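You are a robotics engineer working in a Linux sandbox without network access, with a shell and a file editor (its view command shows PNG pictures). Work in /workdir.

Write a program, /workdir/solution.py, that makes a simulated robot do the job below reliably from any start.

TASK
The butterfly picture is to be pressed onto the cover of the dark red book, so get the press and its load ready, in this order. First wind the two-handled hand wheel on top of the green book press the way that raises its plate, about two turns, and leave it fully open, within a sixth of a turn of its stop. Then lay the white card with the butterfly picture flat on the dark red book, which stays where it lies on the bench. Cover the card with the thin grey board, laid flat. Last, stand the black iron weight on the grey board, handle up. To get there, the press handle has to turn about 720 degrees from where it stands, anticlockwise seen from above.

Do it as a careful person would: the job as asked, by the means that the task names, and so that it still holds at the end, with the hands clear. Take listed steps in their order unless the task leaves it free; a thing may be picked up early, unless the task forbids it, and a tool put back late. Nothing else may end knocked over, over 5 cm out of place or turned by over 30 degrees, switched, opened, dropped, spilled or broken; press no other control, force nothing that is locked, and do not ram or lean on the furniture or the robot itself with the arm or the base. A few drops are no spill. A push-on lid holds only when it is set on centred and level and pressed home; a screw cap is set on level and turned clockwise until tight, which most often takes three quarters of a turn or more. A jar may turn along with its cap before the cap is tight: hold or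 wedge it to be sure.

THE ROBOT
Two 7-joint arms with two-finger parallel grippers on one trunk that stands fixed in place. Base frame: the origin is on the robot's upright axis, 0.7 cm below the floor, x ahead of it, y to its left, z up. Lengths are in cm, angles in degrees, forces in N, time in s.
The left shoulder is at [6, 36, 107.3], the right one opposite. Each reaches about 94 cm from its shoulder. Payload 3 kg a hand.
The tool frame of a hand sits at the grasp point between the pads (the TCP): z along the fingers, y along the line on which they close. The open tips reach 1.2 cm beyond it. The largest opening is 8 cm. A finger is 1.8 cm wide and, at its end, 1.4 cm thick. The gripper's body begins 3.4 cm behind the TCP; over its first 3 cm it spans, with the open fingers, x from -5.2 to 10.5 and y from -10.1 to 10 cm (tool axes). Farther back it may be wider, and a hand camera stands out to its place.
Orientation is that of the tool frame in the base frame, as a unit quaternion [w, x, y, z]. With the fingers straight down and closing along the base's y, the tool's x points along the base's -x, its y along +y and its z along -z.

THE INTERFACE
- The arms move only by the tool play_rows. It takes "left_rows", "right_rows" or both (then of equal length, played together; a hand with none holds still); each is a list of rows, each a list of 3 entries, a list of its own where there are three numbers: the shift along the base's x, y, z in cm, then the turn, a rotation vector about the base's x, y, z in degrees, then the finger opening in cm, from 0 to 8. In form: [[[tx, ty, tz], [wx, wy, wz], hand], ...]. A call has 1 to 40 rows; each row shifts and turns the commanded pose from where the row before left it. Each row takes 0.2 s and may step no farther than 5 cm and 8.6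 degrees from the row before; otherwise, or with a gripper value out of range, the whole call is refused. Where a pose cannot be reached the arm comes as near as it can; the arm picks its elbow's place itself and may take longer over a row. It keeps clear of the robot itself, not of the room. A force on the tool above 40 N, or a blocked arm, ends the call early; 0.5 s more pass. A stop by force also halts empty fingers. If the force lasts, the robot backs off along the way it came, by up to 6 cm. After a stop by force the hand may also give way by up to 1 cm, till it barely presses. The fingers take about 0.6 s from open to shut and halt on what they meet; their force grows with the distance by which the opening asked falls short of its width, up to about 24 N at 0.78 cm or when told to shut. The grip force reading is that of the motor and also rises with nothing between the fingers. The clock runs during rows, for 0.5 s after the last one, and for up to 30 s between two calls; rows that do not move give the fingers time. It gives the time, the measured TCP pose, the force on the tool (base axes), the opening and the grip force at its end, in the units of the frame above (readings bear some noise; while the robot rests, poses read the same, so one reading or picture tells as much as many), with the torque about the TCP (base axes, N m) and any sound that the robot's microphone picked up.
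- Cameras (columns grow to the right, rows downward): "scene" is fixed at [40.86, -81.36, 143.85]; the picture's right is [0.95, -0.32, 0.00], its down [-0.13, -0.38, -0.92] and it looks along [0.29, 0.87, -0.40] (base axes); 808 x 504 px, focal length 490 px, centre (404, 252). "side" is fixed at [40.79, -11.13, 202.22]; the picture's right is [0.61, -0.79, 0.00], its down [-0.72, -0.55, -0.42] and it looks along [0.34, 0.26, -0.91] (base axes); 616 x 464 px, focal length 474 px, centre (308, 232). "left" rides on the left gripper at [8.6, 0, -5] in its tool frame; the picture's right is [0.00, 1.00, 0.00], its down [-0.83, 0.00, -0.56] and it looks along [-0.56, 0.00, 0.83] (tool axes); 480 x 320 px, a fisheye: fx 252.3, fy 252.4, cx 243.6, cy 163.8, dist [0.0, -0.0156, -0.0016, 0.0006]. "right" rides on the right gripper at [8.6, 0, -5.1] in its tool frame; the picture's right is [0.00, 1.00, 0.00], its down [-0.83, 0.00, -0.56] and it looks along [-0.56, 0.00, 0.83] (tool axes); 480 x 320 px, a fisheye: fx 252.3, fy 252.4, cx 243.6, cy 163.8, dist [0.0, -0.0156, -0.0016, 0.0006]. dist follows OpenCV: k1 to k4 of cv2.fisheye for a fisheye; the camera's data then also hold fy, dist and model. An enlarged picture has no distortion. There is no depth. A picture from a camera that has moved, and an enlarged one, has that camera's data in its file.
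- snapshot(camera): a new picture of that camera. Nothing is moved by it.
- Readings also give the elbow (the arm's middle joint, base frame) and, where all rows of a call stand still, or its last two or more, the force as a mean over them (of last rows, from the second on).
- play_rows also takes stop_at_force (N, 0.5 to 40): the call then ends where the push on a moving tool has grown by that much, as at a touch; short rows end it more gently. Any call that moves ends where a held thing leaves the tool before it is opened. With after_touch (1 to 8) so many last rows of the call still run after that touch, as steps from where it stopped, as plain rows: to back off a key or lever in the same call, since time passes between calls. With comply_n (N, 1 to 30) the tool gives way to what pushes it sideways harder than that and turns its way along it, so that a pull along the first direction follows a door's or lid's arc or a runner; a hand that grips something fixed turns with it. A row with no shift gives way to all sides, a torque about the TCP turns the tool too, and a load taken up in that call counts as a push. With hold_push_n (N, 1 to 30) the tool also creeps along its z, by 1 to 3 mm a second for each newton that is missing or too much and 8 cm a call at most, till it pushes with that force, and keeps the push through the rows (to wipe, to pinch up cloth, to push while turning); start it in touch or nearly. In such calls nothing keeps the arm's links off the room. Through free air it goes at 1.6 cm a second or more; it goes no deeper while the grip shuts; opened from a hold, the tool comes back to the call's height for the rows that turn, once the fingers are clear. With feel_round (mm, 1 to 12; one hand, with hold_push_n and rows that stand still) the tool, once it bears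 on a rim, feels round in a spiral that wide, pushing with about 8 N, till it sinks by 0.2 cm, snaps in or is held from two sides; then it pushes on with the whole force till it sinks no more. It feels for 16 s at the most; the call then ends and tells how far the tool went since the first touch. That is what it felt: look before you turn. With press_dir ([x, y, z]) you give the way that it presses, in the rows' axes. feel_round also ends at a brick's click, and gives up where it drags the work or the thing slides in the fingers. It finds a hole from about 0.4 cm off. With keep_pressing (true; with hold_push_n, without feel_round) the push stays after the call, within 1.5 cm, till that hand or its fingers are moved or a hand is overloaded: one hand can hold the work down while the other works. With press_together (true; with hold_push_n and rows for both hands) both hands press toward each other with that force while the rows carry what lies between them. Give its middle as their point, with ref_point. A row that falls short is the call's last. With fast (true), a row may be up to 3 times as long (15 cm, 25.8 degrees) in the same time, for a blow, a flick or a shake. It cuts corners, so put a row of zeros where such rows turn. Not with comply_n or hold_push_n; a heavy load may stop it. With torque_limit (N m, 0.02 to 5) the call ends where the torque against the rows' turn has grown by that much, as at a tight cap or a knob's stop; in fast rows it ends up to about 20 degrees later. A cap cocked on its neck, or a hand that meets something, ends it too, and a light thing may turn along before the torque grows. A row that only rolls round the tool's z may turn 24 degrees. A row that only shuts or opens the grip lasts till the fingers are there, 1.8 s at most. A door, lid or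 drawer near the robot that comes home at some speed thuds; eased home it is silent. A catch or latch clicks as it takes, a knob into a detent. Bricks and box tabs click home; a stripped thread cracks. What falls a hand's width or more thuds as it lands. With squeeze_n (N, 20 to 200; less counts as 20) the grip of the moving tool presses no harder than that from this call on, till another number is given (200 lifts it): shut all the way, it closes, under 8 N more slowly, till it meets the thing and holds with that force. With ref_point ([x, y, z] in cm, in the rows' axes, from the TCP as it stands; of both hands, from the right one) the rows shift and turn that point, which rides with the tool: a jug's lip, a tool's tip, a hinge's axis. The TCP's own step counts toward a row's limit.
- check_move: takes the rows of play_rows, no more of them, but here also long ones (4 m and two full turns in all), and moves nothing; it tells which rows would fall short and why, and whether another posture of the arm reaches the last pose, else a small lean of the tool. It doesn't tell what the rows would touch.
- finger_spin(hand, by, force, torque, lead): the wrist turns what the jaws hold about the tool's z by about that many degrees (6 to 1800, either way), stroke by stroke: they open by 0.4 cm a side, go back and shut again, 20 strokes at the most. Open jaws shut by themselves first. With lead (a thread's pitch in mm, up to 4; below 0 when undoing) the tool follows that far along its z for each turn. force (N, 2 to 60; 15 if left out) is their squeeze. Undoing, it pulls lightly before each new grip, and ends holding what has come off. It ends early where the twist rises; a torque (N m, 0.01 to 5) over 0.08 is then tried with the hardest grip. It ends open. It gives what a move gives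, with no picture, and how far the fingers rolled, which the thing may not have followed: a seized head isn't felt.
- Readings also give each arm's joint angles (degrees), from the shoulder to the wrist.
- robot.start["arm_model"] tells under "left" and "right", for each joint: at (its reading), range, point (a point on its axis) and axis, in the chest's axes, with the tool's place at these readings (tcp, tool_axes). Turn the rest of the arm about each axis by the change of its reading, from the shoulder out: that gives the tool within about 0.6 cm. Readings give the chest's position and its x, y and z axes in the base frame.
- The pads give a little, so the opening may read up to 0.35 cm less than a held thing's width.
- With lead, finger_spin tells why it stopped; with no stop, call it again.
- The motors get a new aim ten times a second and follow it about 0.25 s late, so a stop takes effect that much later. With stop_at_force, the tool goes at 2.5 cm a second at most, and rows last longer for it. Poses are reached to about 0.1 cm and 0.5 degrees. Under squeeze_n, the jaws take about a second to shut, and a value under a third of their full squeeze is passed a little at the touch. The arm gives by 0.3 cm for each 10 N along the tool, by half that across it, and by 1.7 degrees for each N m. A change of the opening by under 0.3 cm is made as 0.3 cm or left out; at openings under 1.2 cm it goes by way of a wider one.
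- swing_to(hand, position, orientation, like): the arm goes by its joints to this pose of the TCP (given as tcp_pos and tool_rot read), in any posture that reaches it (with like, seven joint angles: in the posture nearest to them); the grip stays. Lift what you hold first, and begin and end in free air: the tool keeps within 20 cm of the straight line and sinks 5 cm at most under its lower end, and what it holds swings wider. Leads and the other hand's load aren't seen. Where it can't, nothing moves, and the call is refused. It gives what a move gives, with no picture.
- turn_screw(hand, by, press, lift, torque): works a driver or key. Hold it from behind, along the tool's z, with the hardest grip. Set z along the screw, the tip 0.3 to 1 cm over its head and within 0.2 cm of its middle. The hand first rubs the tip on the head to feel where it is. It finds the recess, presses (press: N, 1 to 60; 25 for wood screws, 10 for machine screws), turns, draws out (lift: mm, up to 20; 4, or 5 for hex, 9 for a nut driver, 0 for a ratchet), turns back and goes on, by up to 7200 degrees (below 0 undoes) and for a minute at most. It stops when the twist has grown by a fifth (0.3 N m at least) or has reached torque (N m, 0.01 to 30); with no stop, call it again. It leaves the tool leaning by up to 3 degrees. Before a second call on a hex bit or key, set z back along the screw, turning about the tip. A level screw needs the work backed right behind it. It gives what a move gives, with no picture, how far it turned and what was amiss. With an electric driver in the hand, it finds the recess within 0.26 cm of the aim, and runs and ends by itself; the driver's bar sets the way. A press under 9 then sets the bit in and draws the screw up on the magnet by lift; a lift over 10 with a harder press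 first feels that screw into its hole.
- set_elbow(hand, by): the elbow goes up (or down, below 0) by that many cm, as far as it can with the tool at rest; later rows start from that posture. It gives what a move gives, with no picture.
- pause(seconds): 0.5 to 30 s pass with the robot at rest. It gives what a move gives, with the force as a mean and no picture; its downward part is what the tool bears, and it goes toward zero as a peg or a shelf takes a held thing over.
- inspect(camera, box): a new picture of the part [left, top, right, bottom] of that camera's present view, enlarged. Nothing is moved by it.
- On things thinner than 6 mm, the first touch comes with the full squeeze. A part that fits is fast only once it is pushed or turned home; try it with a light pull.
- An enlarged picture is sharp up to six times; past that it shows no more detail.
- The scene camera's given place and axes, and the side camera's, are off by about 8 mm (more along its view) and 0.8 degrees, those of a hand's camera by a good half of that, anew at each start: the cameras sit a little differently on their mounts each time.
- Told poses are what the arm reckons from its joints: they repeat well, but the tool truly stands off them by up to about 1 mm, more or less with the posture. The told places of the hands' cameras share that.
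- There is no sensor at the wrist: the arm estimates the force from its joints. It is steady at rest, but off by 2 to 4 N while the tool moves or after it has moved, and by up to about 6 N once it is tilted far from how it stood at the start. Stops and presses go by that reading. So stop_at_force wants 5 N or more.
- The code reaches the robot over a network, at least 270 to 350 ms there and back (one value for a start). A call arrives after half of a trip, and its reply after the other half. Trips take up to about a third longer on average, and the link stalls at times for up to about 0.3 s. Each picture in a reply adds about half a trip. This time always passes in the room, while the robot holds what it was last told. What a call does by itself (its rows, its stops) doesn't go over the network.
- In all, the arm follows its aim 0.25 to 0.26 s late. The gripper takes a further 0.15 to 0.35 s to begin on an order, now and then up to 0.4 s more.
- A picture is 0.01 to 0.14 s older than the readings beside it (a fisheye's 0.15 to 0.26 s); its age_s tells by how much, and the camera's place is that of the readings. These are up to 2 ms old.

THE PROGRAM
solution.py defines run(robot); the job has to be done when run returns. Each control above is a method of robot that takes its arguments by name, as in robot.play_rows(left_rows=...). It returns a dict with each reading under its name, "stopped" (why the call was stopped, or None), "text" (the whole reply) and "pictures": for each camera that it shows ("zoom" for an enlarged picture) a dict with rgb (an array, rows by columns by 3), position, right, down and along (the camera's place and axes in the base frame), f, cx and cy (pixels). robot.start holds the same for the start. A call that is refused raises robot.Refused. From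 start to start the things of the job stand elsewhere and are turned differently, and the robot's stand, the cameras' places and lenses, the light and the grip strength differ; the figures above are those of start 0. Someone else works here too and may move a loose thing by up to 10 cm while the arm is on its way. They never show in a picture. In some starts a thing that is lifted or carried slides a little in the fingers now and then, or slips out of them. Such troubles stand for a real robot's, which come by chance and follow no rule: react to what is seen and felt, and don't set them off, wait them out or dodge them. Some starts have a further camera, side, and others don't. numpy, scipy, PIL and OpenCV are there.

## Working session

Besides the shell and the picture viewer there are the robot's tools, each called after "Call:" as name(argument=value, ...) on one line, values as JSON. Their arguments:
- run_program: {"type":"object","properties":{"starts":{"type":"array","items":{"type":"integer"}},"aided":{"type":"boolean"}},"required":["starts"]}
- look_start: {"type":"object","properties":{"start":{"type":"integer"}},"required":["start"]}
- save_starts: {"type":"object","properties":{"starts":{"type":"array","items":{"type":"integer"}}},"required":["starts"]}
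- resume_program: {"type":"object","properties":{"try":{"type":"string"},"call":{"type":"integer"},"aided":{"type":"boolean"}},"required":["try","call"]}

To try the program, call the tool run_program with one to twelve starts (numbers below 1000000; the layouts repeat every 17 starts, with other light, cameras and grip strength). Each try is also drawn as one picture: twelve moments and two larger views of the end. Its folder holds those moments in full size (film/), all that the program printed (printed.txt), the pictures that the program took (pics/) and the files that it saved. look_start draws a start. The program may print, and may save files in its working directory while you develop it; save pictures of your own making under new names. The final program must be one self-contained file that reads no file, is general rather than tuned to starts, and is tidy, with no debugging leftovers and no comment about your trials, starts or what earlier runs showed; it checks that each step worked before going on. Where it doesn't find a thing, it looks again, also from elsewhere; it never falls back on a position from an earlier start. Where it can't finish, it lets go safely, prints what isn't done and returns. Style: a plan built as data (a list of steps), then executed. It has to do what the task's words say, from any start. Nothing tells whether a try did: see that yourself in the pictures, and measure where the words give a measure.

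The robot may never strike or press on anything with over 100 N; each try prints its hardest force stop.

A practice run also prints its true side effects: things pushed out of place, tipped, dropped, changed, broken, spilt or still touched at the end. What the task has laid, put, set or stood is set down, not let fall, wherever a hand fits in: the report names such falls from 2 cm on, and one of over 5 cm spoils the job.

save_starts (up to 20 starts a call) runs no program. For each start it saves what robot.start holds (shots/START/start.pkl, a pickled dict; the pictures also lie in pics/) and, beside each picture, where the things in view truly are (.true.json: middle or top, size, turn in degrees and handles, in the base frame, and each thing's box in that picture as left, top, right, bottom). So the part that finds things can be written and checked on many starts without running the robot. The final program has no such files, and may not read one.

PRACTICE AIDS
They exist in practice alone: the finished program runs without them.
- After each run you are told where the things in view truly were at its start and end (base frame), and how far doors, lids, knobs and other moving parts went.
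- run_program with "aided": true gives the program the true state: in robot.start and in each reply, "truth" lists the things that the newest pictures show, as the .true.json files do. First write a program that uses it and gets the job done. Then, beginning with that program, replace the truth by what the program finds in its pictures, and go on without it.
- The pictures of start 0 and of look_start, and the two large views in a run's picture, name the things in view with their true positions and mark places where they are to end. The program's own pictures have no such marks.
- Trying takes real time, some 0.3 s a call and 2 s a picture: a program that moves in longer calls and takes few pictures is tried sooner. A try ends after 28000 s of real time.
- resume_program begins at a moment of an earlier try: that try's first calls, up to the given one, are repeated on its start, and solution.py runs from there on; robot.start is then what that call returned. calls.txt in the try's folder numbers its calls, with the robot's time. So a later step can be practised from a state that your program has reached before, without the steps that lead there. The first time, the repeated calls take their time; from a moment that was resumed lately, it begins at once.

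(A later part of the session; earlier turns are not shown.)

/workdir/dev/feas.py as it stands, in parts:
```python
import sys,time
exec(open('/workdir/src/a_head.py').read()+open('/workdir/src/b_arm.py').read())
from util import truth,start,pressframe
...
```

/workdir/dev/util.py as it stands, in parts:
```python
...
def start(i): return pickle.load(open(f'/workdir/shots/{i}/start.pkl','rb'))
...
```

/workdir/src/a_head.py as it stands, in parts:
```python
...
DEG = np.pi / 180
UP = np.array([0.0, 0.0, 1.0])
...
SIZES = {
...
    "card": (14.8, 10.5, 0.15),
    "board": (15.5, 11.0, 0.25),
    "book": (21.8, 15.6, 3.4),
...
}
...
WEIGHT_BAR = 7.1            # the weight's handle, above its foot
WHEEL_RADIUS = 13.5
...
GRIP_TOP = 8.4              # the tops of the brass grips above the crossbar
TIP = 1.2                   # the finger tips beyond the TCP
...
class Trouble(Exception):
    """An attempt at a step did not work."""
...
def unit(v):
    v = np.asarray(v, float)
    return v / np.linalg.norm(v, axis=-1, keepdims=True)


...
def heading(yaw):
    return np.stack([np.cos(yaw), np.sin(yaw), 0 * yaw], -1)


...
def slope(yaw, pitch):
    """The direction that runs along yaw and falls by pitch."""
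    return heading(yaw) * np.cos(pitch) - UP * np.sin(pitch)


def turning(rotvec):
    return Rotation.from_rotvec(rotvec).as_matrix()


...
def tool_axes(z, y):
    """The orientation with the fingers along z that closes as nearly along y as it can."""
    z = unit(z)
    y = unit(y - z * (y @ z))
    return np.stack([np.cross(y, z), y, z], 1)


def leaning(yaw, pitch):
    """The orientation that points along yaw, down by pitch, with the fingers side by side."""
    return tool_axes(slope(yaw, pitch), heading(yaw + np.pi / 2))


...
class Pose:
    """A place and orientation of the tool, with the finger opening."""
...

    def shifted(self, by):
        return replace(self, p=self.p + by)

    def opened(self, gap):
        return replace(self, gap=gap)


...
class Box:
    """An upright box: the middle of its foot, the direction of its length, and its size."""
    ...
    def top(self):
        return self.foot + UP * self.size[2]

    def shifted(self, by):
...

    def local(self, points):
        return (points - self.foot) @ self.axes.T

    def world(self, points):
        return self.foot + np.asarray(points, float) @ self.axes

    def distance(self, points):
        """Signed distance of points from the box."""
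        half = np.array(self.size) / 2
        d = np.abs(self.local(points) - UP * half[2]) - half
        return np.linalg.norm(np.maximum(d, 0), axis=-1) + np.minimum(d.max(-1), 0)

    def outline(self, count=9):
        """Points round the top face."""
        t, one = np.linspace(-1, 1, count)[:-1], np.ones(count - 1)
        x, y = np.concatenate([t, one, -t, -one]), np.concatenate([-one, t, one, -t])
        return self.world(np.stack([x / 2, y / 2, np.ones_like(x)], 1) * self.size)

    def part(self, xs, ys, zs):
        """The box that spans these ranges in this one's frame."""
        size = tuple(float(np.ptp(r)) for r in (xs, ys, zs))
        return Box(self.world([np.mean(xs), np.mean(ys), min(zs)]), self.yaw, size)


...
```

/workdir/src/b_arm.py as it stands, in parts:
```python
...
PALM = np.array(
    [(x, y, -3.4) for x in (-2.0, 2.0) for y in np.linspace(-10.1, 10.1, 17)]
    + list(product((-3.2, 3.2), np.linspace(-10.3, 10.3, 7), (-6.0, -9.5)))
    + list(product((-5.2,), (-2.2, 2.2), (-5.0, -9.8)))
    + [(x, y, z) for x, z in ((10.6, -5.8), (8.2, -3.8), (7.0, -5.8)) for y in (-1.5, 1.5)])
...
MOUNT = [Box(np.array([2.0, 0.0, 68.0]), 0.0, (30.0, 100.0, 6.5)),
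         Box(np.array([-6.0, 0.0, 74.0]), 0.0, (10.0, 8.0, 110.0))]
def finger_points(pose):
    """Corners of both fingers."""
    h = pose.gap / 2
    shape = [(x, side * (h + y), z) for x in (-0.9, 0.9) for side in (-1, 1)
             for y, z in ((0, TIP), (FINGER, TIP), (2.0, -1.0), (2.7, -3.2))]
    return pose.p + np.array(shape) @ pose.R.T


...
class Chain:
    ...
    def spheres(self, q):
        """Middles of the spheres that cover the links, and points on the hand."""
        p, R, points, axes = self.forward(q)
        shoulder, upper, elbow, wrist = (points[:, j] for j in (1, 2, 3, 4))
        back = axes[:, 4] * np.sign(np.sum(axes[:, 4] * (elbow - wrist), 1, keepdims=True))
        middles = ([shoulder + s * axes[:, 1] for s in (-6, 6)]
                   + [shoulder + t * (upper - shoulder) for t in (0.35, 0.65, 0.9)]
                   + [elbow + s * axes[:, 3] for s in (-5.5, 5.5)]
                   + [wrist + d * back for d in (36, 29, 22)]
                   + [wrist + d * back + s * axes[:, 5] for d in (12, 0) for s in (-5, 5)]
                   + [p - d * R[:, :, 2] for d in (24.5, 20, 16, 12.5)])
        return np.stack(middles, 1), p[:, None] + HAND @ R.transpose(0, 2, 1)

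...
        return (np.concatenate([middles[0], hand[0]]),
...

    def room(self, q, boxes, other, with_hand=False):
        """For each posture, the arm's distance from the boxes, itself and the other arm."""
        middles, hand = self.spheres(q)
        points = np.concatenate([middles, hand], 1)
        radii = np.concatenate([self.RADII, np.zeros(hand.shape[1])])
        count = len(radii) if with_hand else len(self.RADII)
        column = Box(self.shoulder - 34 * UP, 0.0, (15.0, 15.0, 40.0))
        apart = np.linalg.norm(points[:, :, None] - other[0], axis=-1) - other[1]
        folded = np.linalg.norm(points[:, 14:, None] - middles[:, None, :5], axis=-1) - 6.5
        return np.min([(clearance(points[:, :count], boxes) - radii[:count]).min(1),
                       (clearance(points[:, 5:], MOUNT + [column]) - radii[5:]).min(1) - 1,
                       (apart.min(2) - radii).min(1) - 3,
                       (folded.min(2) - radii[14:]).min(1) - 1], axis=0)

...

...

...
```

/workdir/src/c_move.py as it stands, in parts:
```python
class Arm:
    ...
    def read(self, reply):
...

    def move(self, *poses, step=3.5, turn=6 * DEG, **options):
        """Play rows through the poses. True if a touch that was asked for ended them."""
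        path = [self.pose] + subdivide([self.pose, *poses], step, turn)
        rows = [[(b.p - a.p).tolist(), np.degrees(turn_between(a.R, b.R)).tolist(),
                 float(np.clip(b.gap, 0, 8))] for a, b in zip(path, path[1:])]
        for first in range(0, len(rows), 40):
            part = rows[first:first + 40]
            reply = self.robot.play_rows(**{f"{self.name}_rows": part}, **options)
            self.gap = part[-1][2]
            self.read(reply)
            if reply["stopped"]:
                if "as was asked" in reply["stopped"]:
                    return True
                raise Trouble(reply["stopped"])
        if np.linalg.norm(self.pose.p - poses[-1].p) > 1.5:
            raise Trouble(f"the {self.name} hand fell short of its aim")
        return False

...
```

View /workdir/pics/m.png

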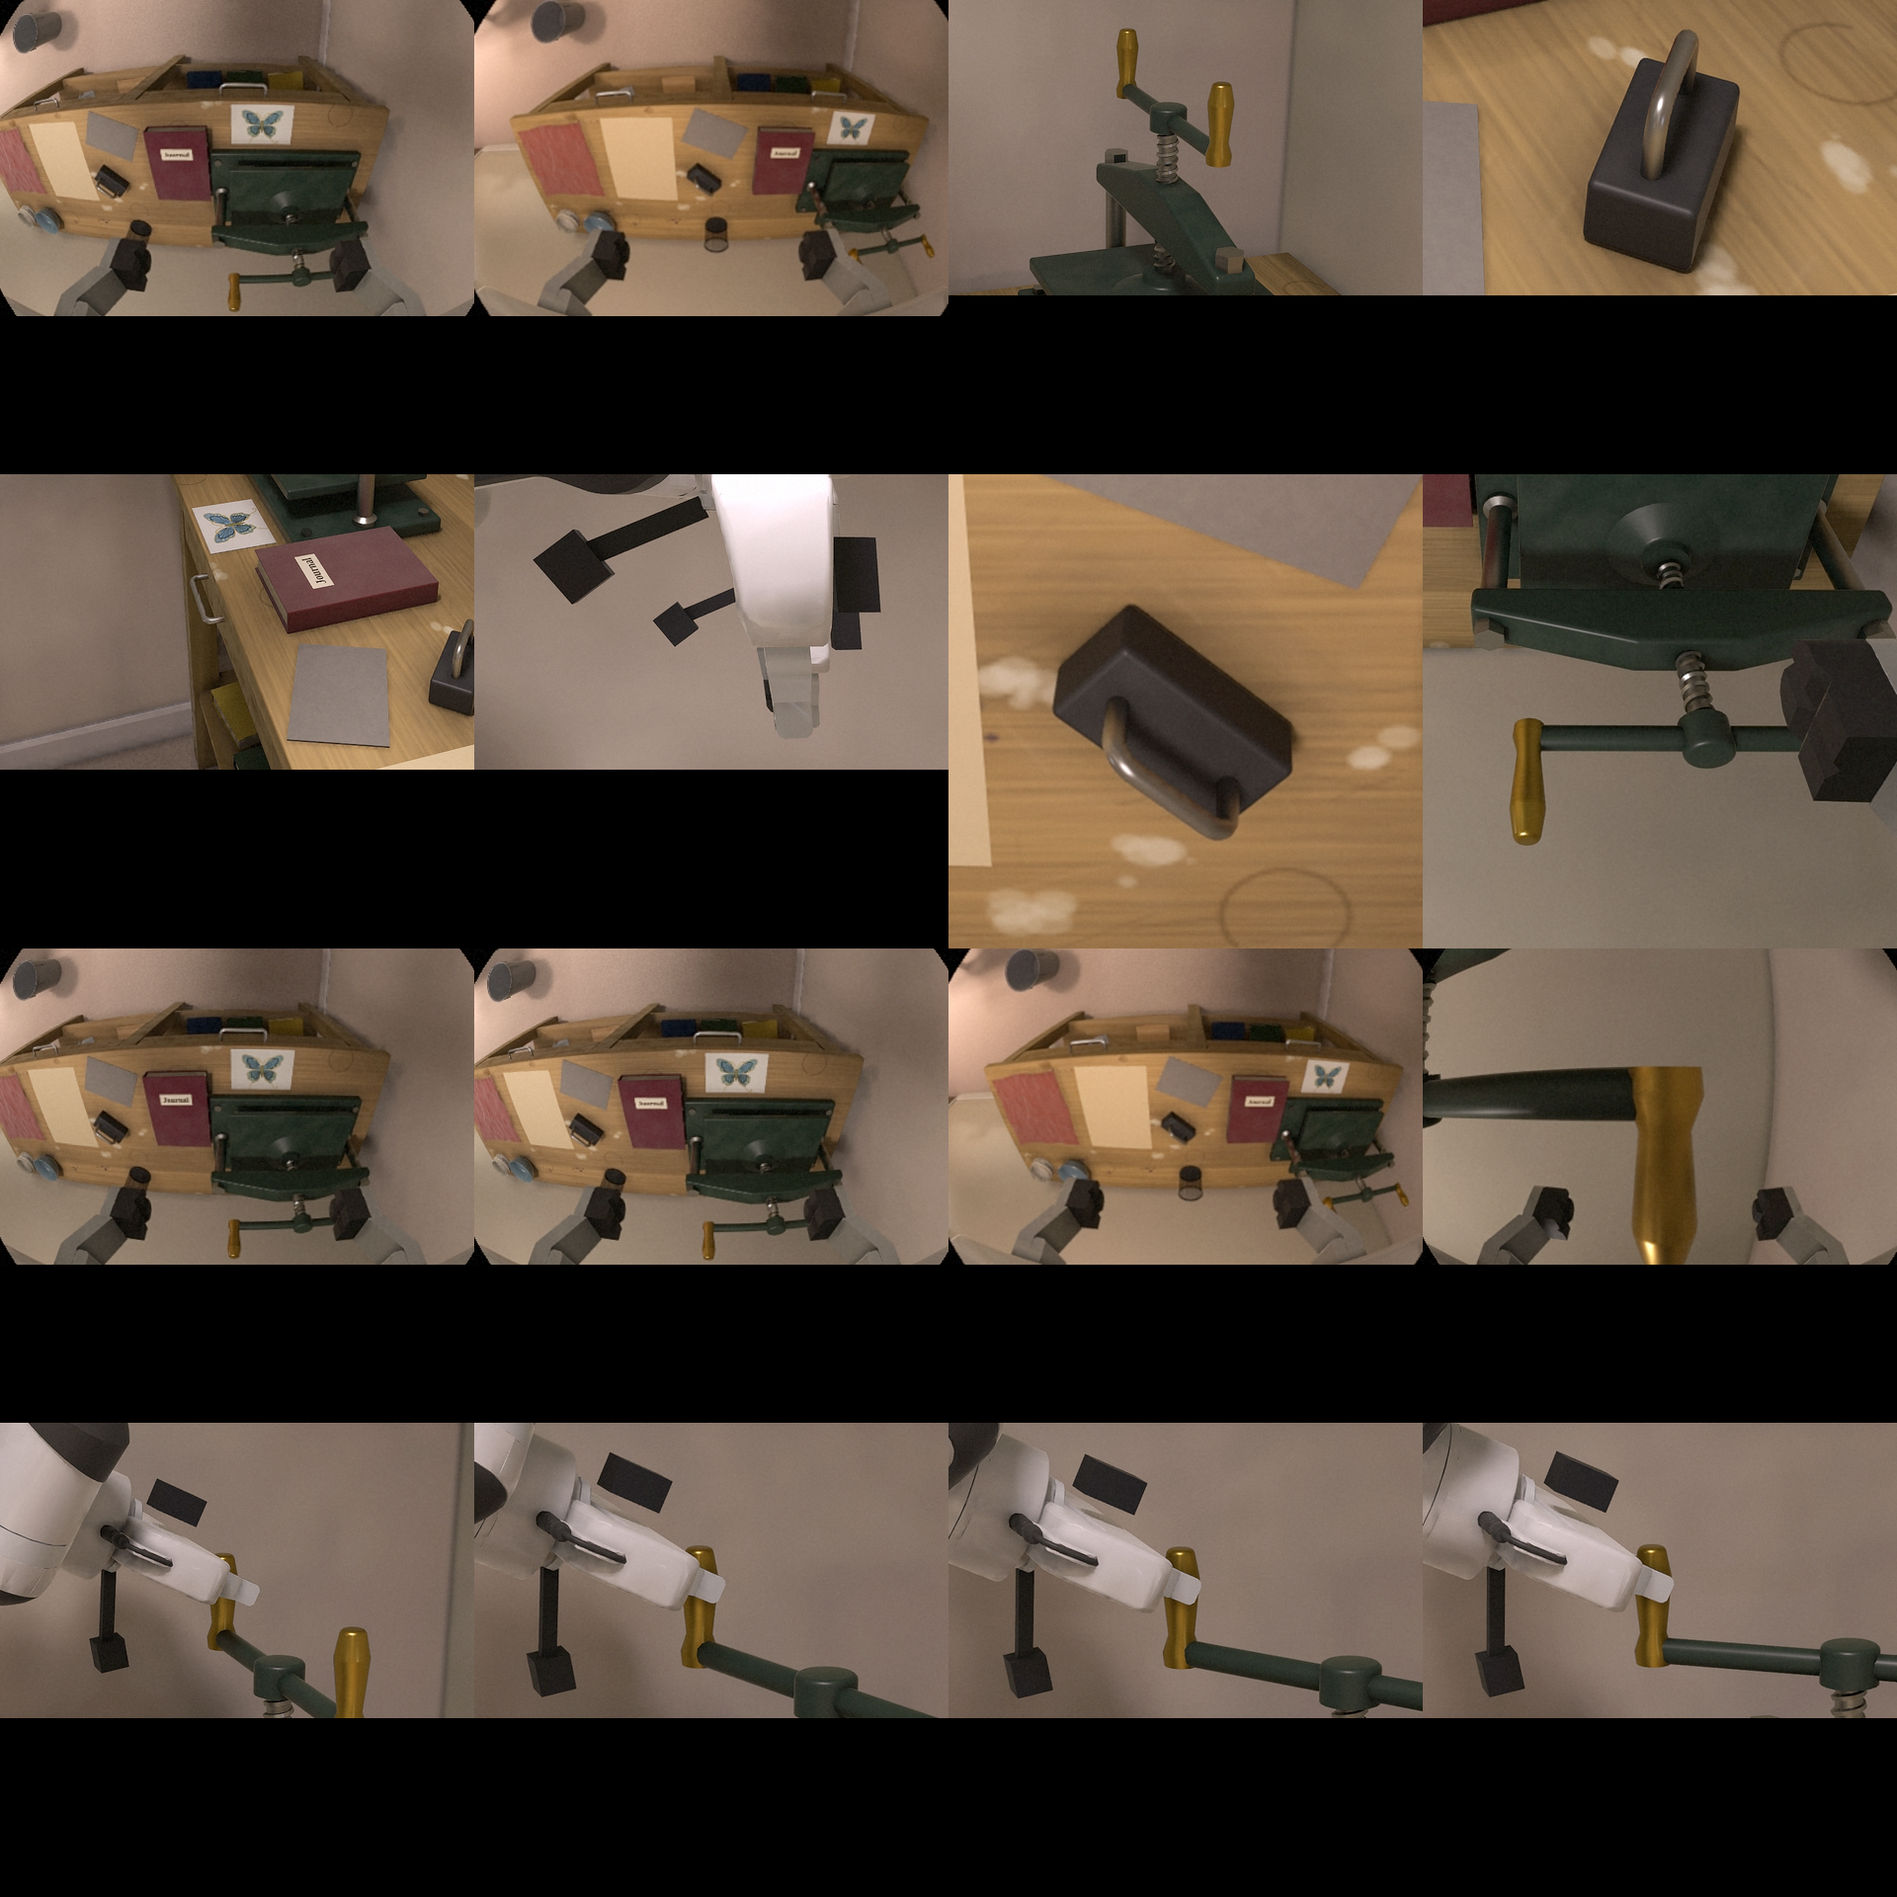

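```bash
cd /workdir
python - <<'E'
import re
s=open('src/b_arm.py').read()
s=s.replace("""    + [(x, y, z) for x, z in ((10.6, -5.8), (8.2, -3.8), (7.0, -5.8)) for y in (-1.5, 1.5)])
""","""    + [(x, y, z) for x, z in ((10.6, -5.8), (8.2, -3.8), (7.0, -5.8)) for y in (-1.5, 1.5)])
HAND = np.concatenate([PALM[::4], [(0.0, -5.0, TIP), (0.0, 5.0, TIP)]])
""").replace("p[:, None] + PALM[::4] @ R.transpose(0, 2, 1)","p[:, None] + HAND @ R.transpose(0, 2, 1)")
s=s.replace('''    def room(self, q, boxes''','''    def bulk(self, q):
        """The spheres of one posture, for the other arm to keep off."""
        middles, hand = self.spheres(q[None])
        return (np.concatenate([middles[0], hand[0]]),
                np.concatenate([self.RADII, np.full(len(HAND), 3.0)]))

    def room(self, q, boxes''')
s=s.rstrip('\n')+'''

    def route(self, start, goal, boxes, other):
        """Postures, a short swing apart, that lead clear of the boxes from start to goal."""
        def line(a, b, step):
            return np.linspace(a, b, int(np.abs(b - a).max() / step) + 2)[1:]

        middle = (start + goal) / 2
        spread = np.linspace(0, 1.2, 300)[:, None] * np.random.default_rng(0).normal(size=(300, 7))
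        need = min(6.0, self.room(np.array([start, goal]), boxes, other, True).min() - 0.5)
        for via in np.clip(middle + spread, self.low + 0.1, self.high - 0.1):
            path = np.concatenate([line(start, via, 0.06), line(via, goal, 0.06)])
            if self.room(path, boxes, other, True).min() > need:
                if np.allclose(via, middle):
                    return line(start, goal, 1.0)
                return np.concatenate([line(start, via, 1.0), line(via, goal, 1.0)])
        raise Trouble("no clear way for the arm")
'''
open('src/b_arm.py','w').write(s)
s=open('src/c_move.py').read()
i=s.index("    def bulk(self):"); j=s.index("    def move(")
s=s[:i]+s[j:]
open('src/c_move.py','w').write(s)
E
cat > src/e_scene.py <<'E'


# ---------------------------------------------------------------- what stands where

# The room and the press as ranges along, across and above the press; "along" leads away
# from the robot. The ranges of FURNITURE count from the bench's front edge instead.
FURNITURE = [((0, 55), (-150, 27), (-80, 0)), ((-6.0, 0), (-150, 14), (-20, -4.3)),
             ((-10, 0), (-150, -7), (-14, -9)), ((-200, 65), (28, 40), (-80, 150)),
             ((55, 65), (-200, 40), (-80, 150))]
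PRESS = [((-12.5, 12.5), (-20.5, 20.5), (0, 3.5)), ((-12, 12), (-15.5, 15.5), (0, 12)),
         ((-3, 3), (-20, 20), (0, 25))]
LOOSE = ("book", "card", "board", "weight")


class Scene:
    """Places of the things and errors of the hand cameras, kept in one Kalman filter."""
    SPREADS = {"left": [0.45] * 3 + [0.45 * DEG] * 3, "right": [0.45] * 3 + [0.45 * DEG] * 3,
               "height": [1.5], "edge": [2.0], "press": [2.0, 2.0, 6 * DEG],
               "wheel": [1.0, 8 * DEG], **{name: [1.5, 1.5, 8 * DEG] for name in LOOSE}}

    def __init__(self):
        ends = np.cumsum([len(spread) for spread in self.SPREADS.values()])
        self.slot = {name: slice(end - len(spread), end)
                     for (name, spread), end in zip(self.SPREADS.items(), ends)}
        self.mean = np.zeros(ends[-1])
        self.cov = np.diag(np.concatenate(list(self.SPREADS.values())) ** 2)
        self.mean[self.slot["height"]] = BENCH_HEIGHT
        self.mean[self.slot["edge"]] = -BENCH_FRONT
        self.level = {}         # for each thing found so far, its foot above the bench
        self.clutter = []

    def value(self, name, mean=None):
        return (self.mean if mean is None else mean)[self.slot[name]]

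    def box(self, name, mean=None):
        height = self.value("height", mean)[0]
        if name == "wheel":
            rise, yaw = self.value("wheel", mean)
            return Box(np.append(self.value("press", mean)[:2], height + rise), yaw, SIZES[name])
        x, y, yaw = self.value(name, mean)
        return Box(np.array([x, y, height + self.level[name]]), yaw, SIZES[name])

    @property
    def bench(self):
        """The frame at the bench's front edge, before the press."""
        press = self.box("press")
        return Box(press.world([self.value("edge")[0], 0, 0]), press.yaw, (0, 0, 0))

    def obstacles(self, *but):
        bench, press = self.bench, self.box("press")
        boxes = {"wheel": self.box("wheel").part((-15, 15), (-2.5, 2.5), (-4, GRIP_TOP))}
        if "book" in self.level:
            boxes["book"] = self.box("book")
        if "weight" in self.level:
            boxes["weight"] = self.box("weight").part((-5, 5), (-2.5, 2.5), (0, WEIGHT_BAR + 0.6))
        return ([bench.part(*ranges) for ranges in FURNITURE[("bench" in but):]]
                + [press.part(*ranges) for ranges in PRESS] + self.clutter
                + [box for name, box in boxes.items() if name not in but])

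    def reset(self, name, values, level=0.0):
        """Start afresh on a thing that is about at these values."""
        slot = self.slot[name]
        self.mean[slot], self.level[name] = values, level
        self.cov[slot, :] = self.cov[:, slot] = 0
        self.cov[slot, slot] = np.diag(np.square(self.SPREADS[name]))

    def expect(self, name, box):
        """The robot has moved a thing to about this place."""
        self.reset(name, [*box.foot[:2], box.yaw], box.foot[2] - self.value("height")[0])

    def touched(self, name, height):
        """The finger tips have met a thing's top at this height."""
        column = self.cov[:, self.slot["height"].start].copy()
        gain = column / (column[self.slot["height"].start] + 0.12 ** 2)
        self.mean += gain * (height - self.box(name).top[2])
        self.cov -= np.outer(gain, column)
E
cat > src/f_ways.py <<'E'


# ---------------------------------------------------------------- ways of the hand

SCOOP_PITCH = 30 * DEG      # a sheet is carried at this slant
SCOOP_DEPTH = 2.3           # how far the lower finger reaches under it
INSET = 1.9                 # an overhanging sheet keeps its middle this far on the bench


def rolled(R, roll):
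    """With roll -1, the same grip with the camera on the other side."""
    return R * [roll, roll, 1]


def hover(pose, back=20.0):
    """The pose from which the hand's camera sees what the fingers are to meet."""
    return pose.shifted(pose.R @ [1.5, 0.0, -back]).opened(8.0)


def on_tips(point, R, gap):
    """The pose in which the lowest edges of the fingers lie on either side of the point."""
    tips = finger_points(Pose(np.zeros(3), R, gap))
    return Pose(point - tips[tips[:, 2] < tips[:, 2].min() + 0.01].mean(0), R, gap)


def glide(places):
    """A sheet's way through the places. Where it turns much, it circles to ease the friction."""
    way = [places[0]]
    for a, b in zip(places, places[1:]):
        shift, turn = b.foot - a.foot, b.yaw - a.yaw
        loops = max(0, int((abs(turn) / (2.5 * DEG) - np.linalg.norm(shift)) / 3 + 0.85))
        for t in np.linspace(0, 1, 8 * loops + int(np.linalg.norm(shift) / 2) + 2)[1:]:
            sway = 0.5 * np.sin(np.pi * t) ** 0.3 * heading(2 * np.pi * loops * t) * (loops > 0)
            way.append(replace(a, foot=a.foot + shift * t + sway, yaw=a.yaw + turn * t))
    return way


def drag_way(places, spot, yaw, pitch, roll, gap):
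    """Poses that press on a sheet and take it through the places; spot and yaw hold at the end."""
    end = places[-1]
    at = end.local(spot)
    return [on_tips(box.world(at), rolled(leaning(yaw + box.yaw - end.yaw, pitch), roll), gap)
            for box in places]


@dataclass
class Hold:
    """How a sheet is held: at which edge, where along it, and how the hand is turned."""
    quarter: int
    aside: float
    skew: float
    roll: int

    def pose(self, box, tilt, gap):
        """The hand under the near edge of a sheet that rests on its far edge at this tilt."""
        yaw, length = box.yaw + self.quarter * np.pi / 2, box.size[self.quarter % 2]
        normal = slope(yaw, SCOOP_PITCH - np.pi / 2)
        z = turning(normal * self.skew) @ slope(yaw, SCOOP_PITCH)
        edge = (box.foot + heading(yaw) * length / 2 - slope(yaw, tilt) * length
                + heading(yaw + np.pi / 2) * self.aside)
        p = edge + normal * gap / 2 + slope(yaw, SCOOP_PITCH) * SCOOP_DEPTH - z * TIP
        return Pose(p, tool_axes(z, normal * self.roll), gap)

    def ahead(self, box):
        return heading(box.yaw + self.quarter * np.pi / 2)

    def pick(self, box):
        """Come under an overhanging sheet and tip it up between the fingers."""
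        under = self.pose(box, 0, 7.0).shifted(-0.7 * UP)
        before = under.shifted(-3.5 * unit(under.R[:, 2] * [1, 1, 0]))
        return ([before.shifted(17 * UP).opened(8.0), before, under]
                + [self.pose(box, tilt * DEG, gap)
                   for tilt, gap in ((0, 7.0), (10, 4.5), (20, 2.0), (30, 1.3))])

    def put(self, box):
        """Set the far edge down, let the near edge sink, and draw the finger out."""
        way = [self.pose(box, SCOOP_PITCH, 0.0)]
        for tilt in np.arange(28, 0, -0.25):
            pose = self.pose(box, tilt * DEG, min(8.0, 1.3 + (30 - tilt) * 0.35))
            if finger_points(pose)[:, 2].min() < box.foot[2] + 0.35:
                break
            way.append(pose)
        out = way[-1].shifted(-3.8 * self.ahead(box))
        return way[:1] + way[1:-1:16] + [way[-1], out, out.shifted(15 * UP)]


def carry_way(start, end, book, low, clear):
    """Places for a load from start to end that stay low for as long as the book allows.

    The load goes low above the bench, and clear above its last place near the book.
    """
    turn = end.yaw - start.yaw
    flat = [replace(start, foot=start.foot + (end.foot - start.foot) * [t, t, 0],
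                    yaw=start.yaw + turn * t) for t in np.linspace(0, 1, 13)]
    tall = replace(book, foot=book.foot - 10 * UP, size=(*book.size[:2], 40.0))
    near = [tall.distance(box.outline()).min() < 2.0 for box in flat]
    rise = max(0, (near + [True]).index(True) - 1)
    high = max(end.foot[2], start.foot[2]) + clear - start.foot[2]
    return ([box.shifted(low * UP) for box in flat[:rise + 1]]
            + [box.shifted(high * UP) for box in flat[rise:]])


def weight_grip(box, yaw, pitch, roll, gap):
    """The pose that pinches the weight's handle; yaw counts from the handle's direction."""
    z = slope(box.yaw + yaw, pitch)
    R = tool_axes(z, roll * np.cross(z, heading(box.yaw)))
    return Pose(box.foot + UP * WEIGHT_BAR + 0.2 * z, R, gap)


def wheel_grip(wheel, angle, yaw, pitch, gap):
    """The pose that holds the brass grip at this bearing from the wheel's axis."""
    return Pose(wheel.foot + heading(angle) * WHEEL_RADIUS + UP * (GRIP_TOP - 2.2),
                leaning(yaw, pitch), gap)
E
python - <<'E'
s=open('/workdir/src/a_head.py').read()
s=s.replace('''    "press": (41.0, 25.0, 3.0),
''','''    "press": (25.0, 41.0, 3.0),
    "wheel": (27.0, 2.0, 2.0),
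''').replace('''WEIGHT_BAR = 7.1 ''','''BENCH_HEIGHT = 82.0         # first guesses; both are measured
BENCH_FRONT = 25.0          # from the middle of the press to the bench's front edge
WEIGHT_BAR = 7.1 ''').replace('''    def local(self, points):''','''    def shifted(self, by):
        return replace(self, foot=self.foot + by)

    def local(self, points):''')
open('/workdir/src/a_head.py','w').write(s)
E
```

```text
(no output)
```

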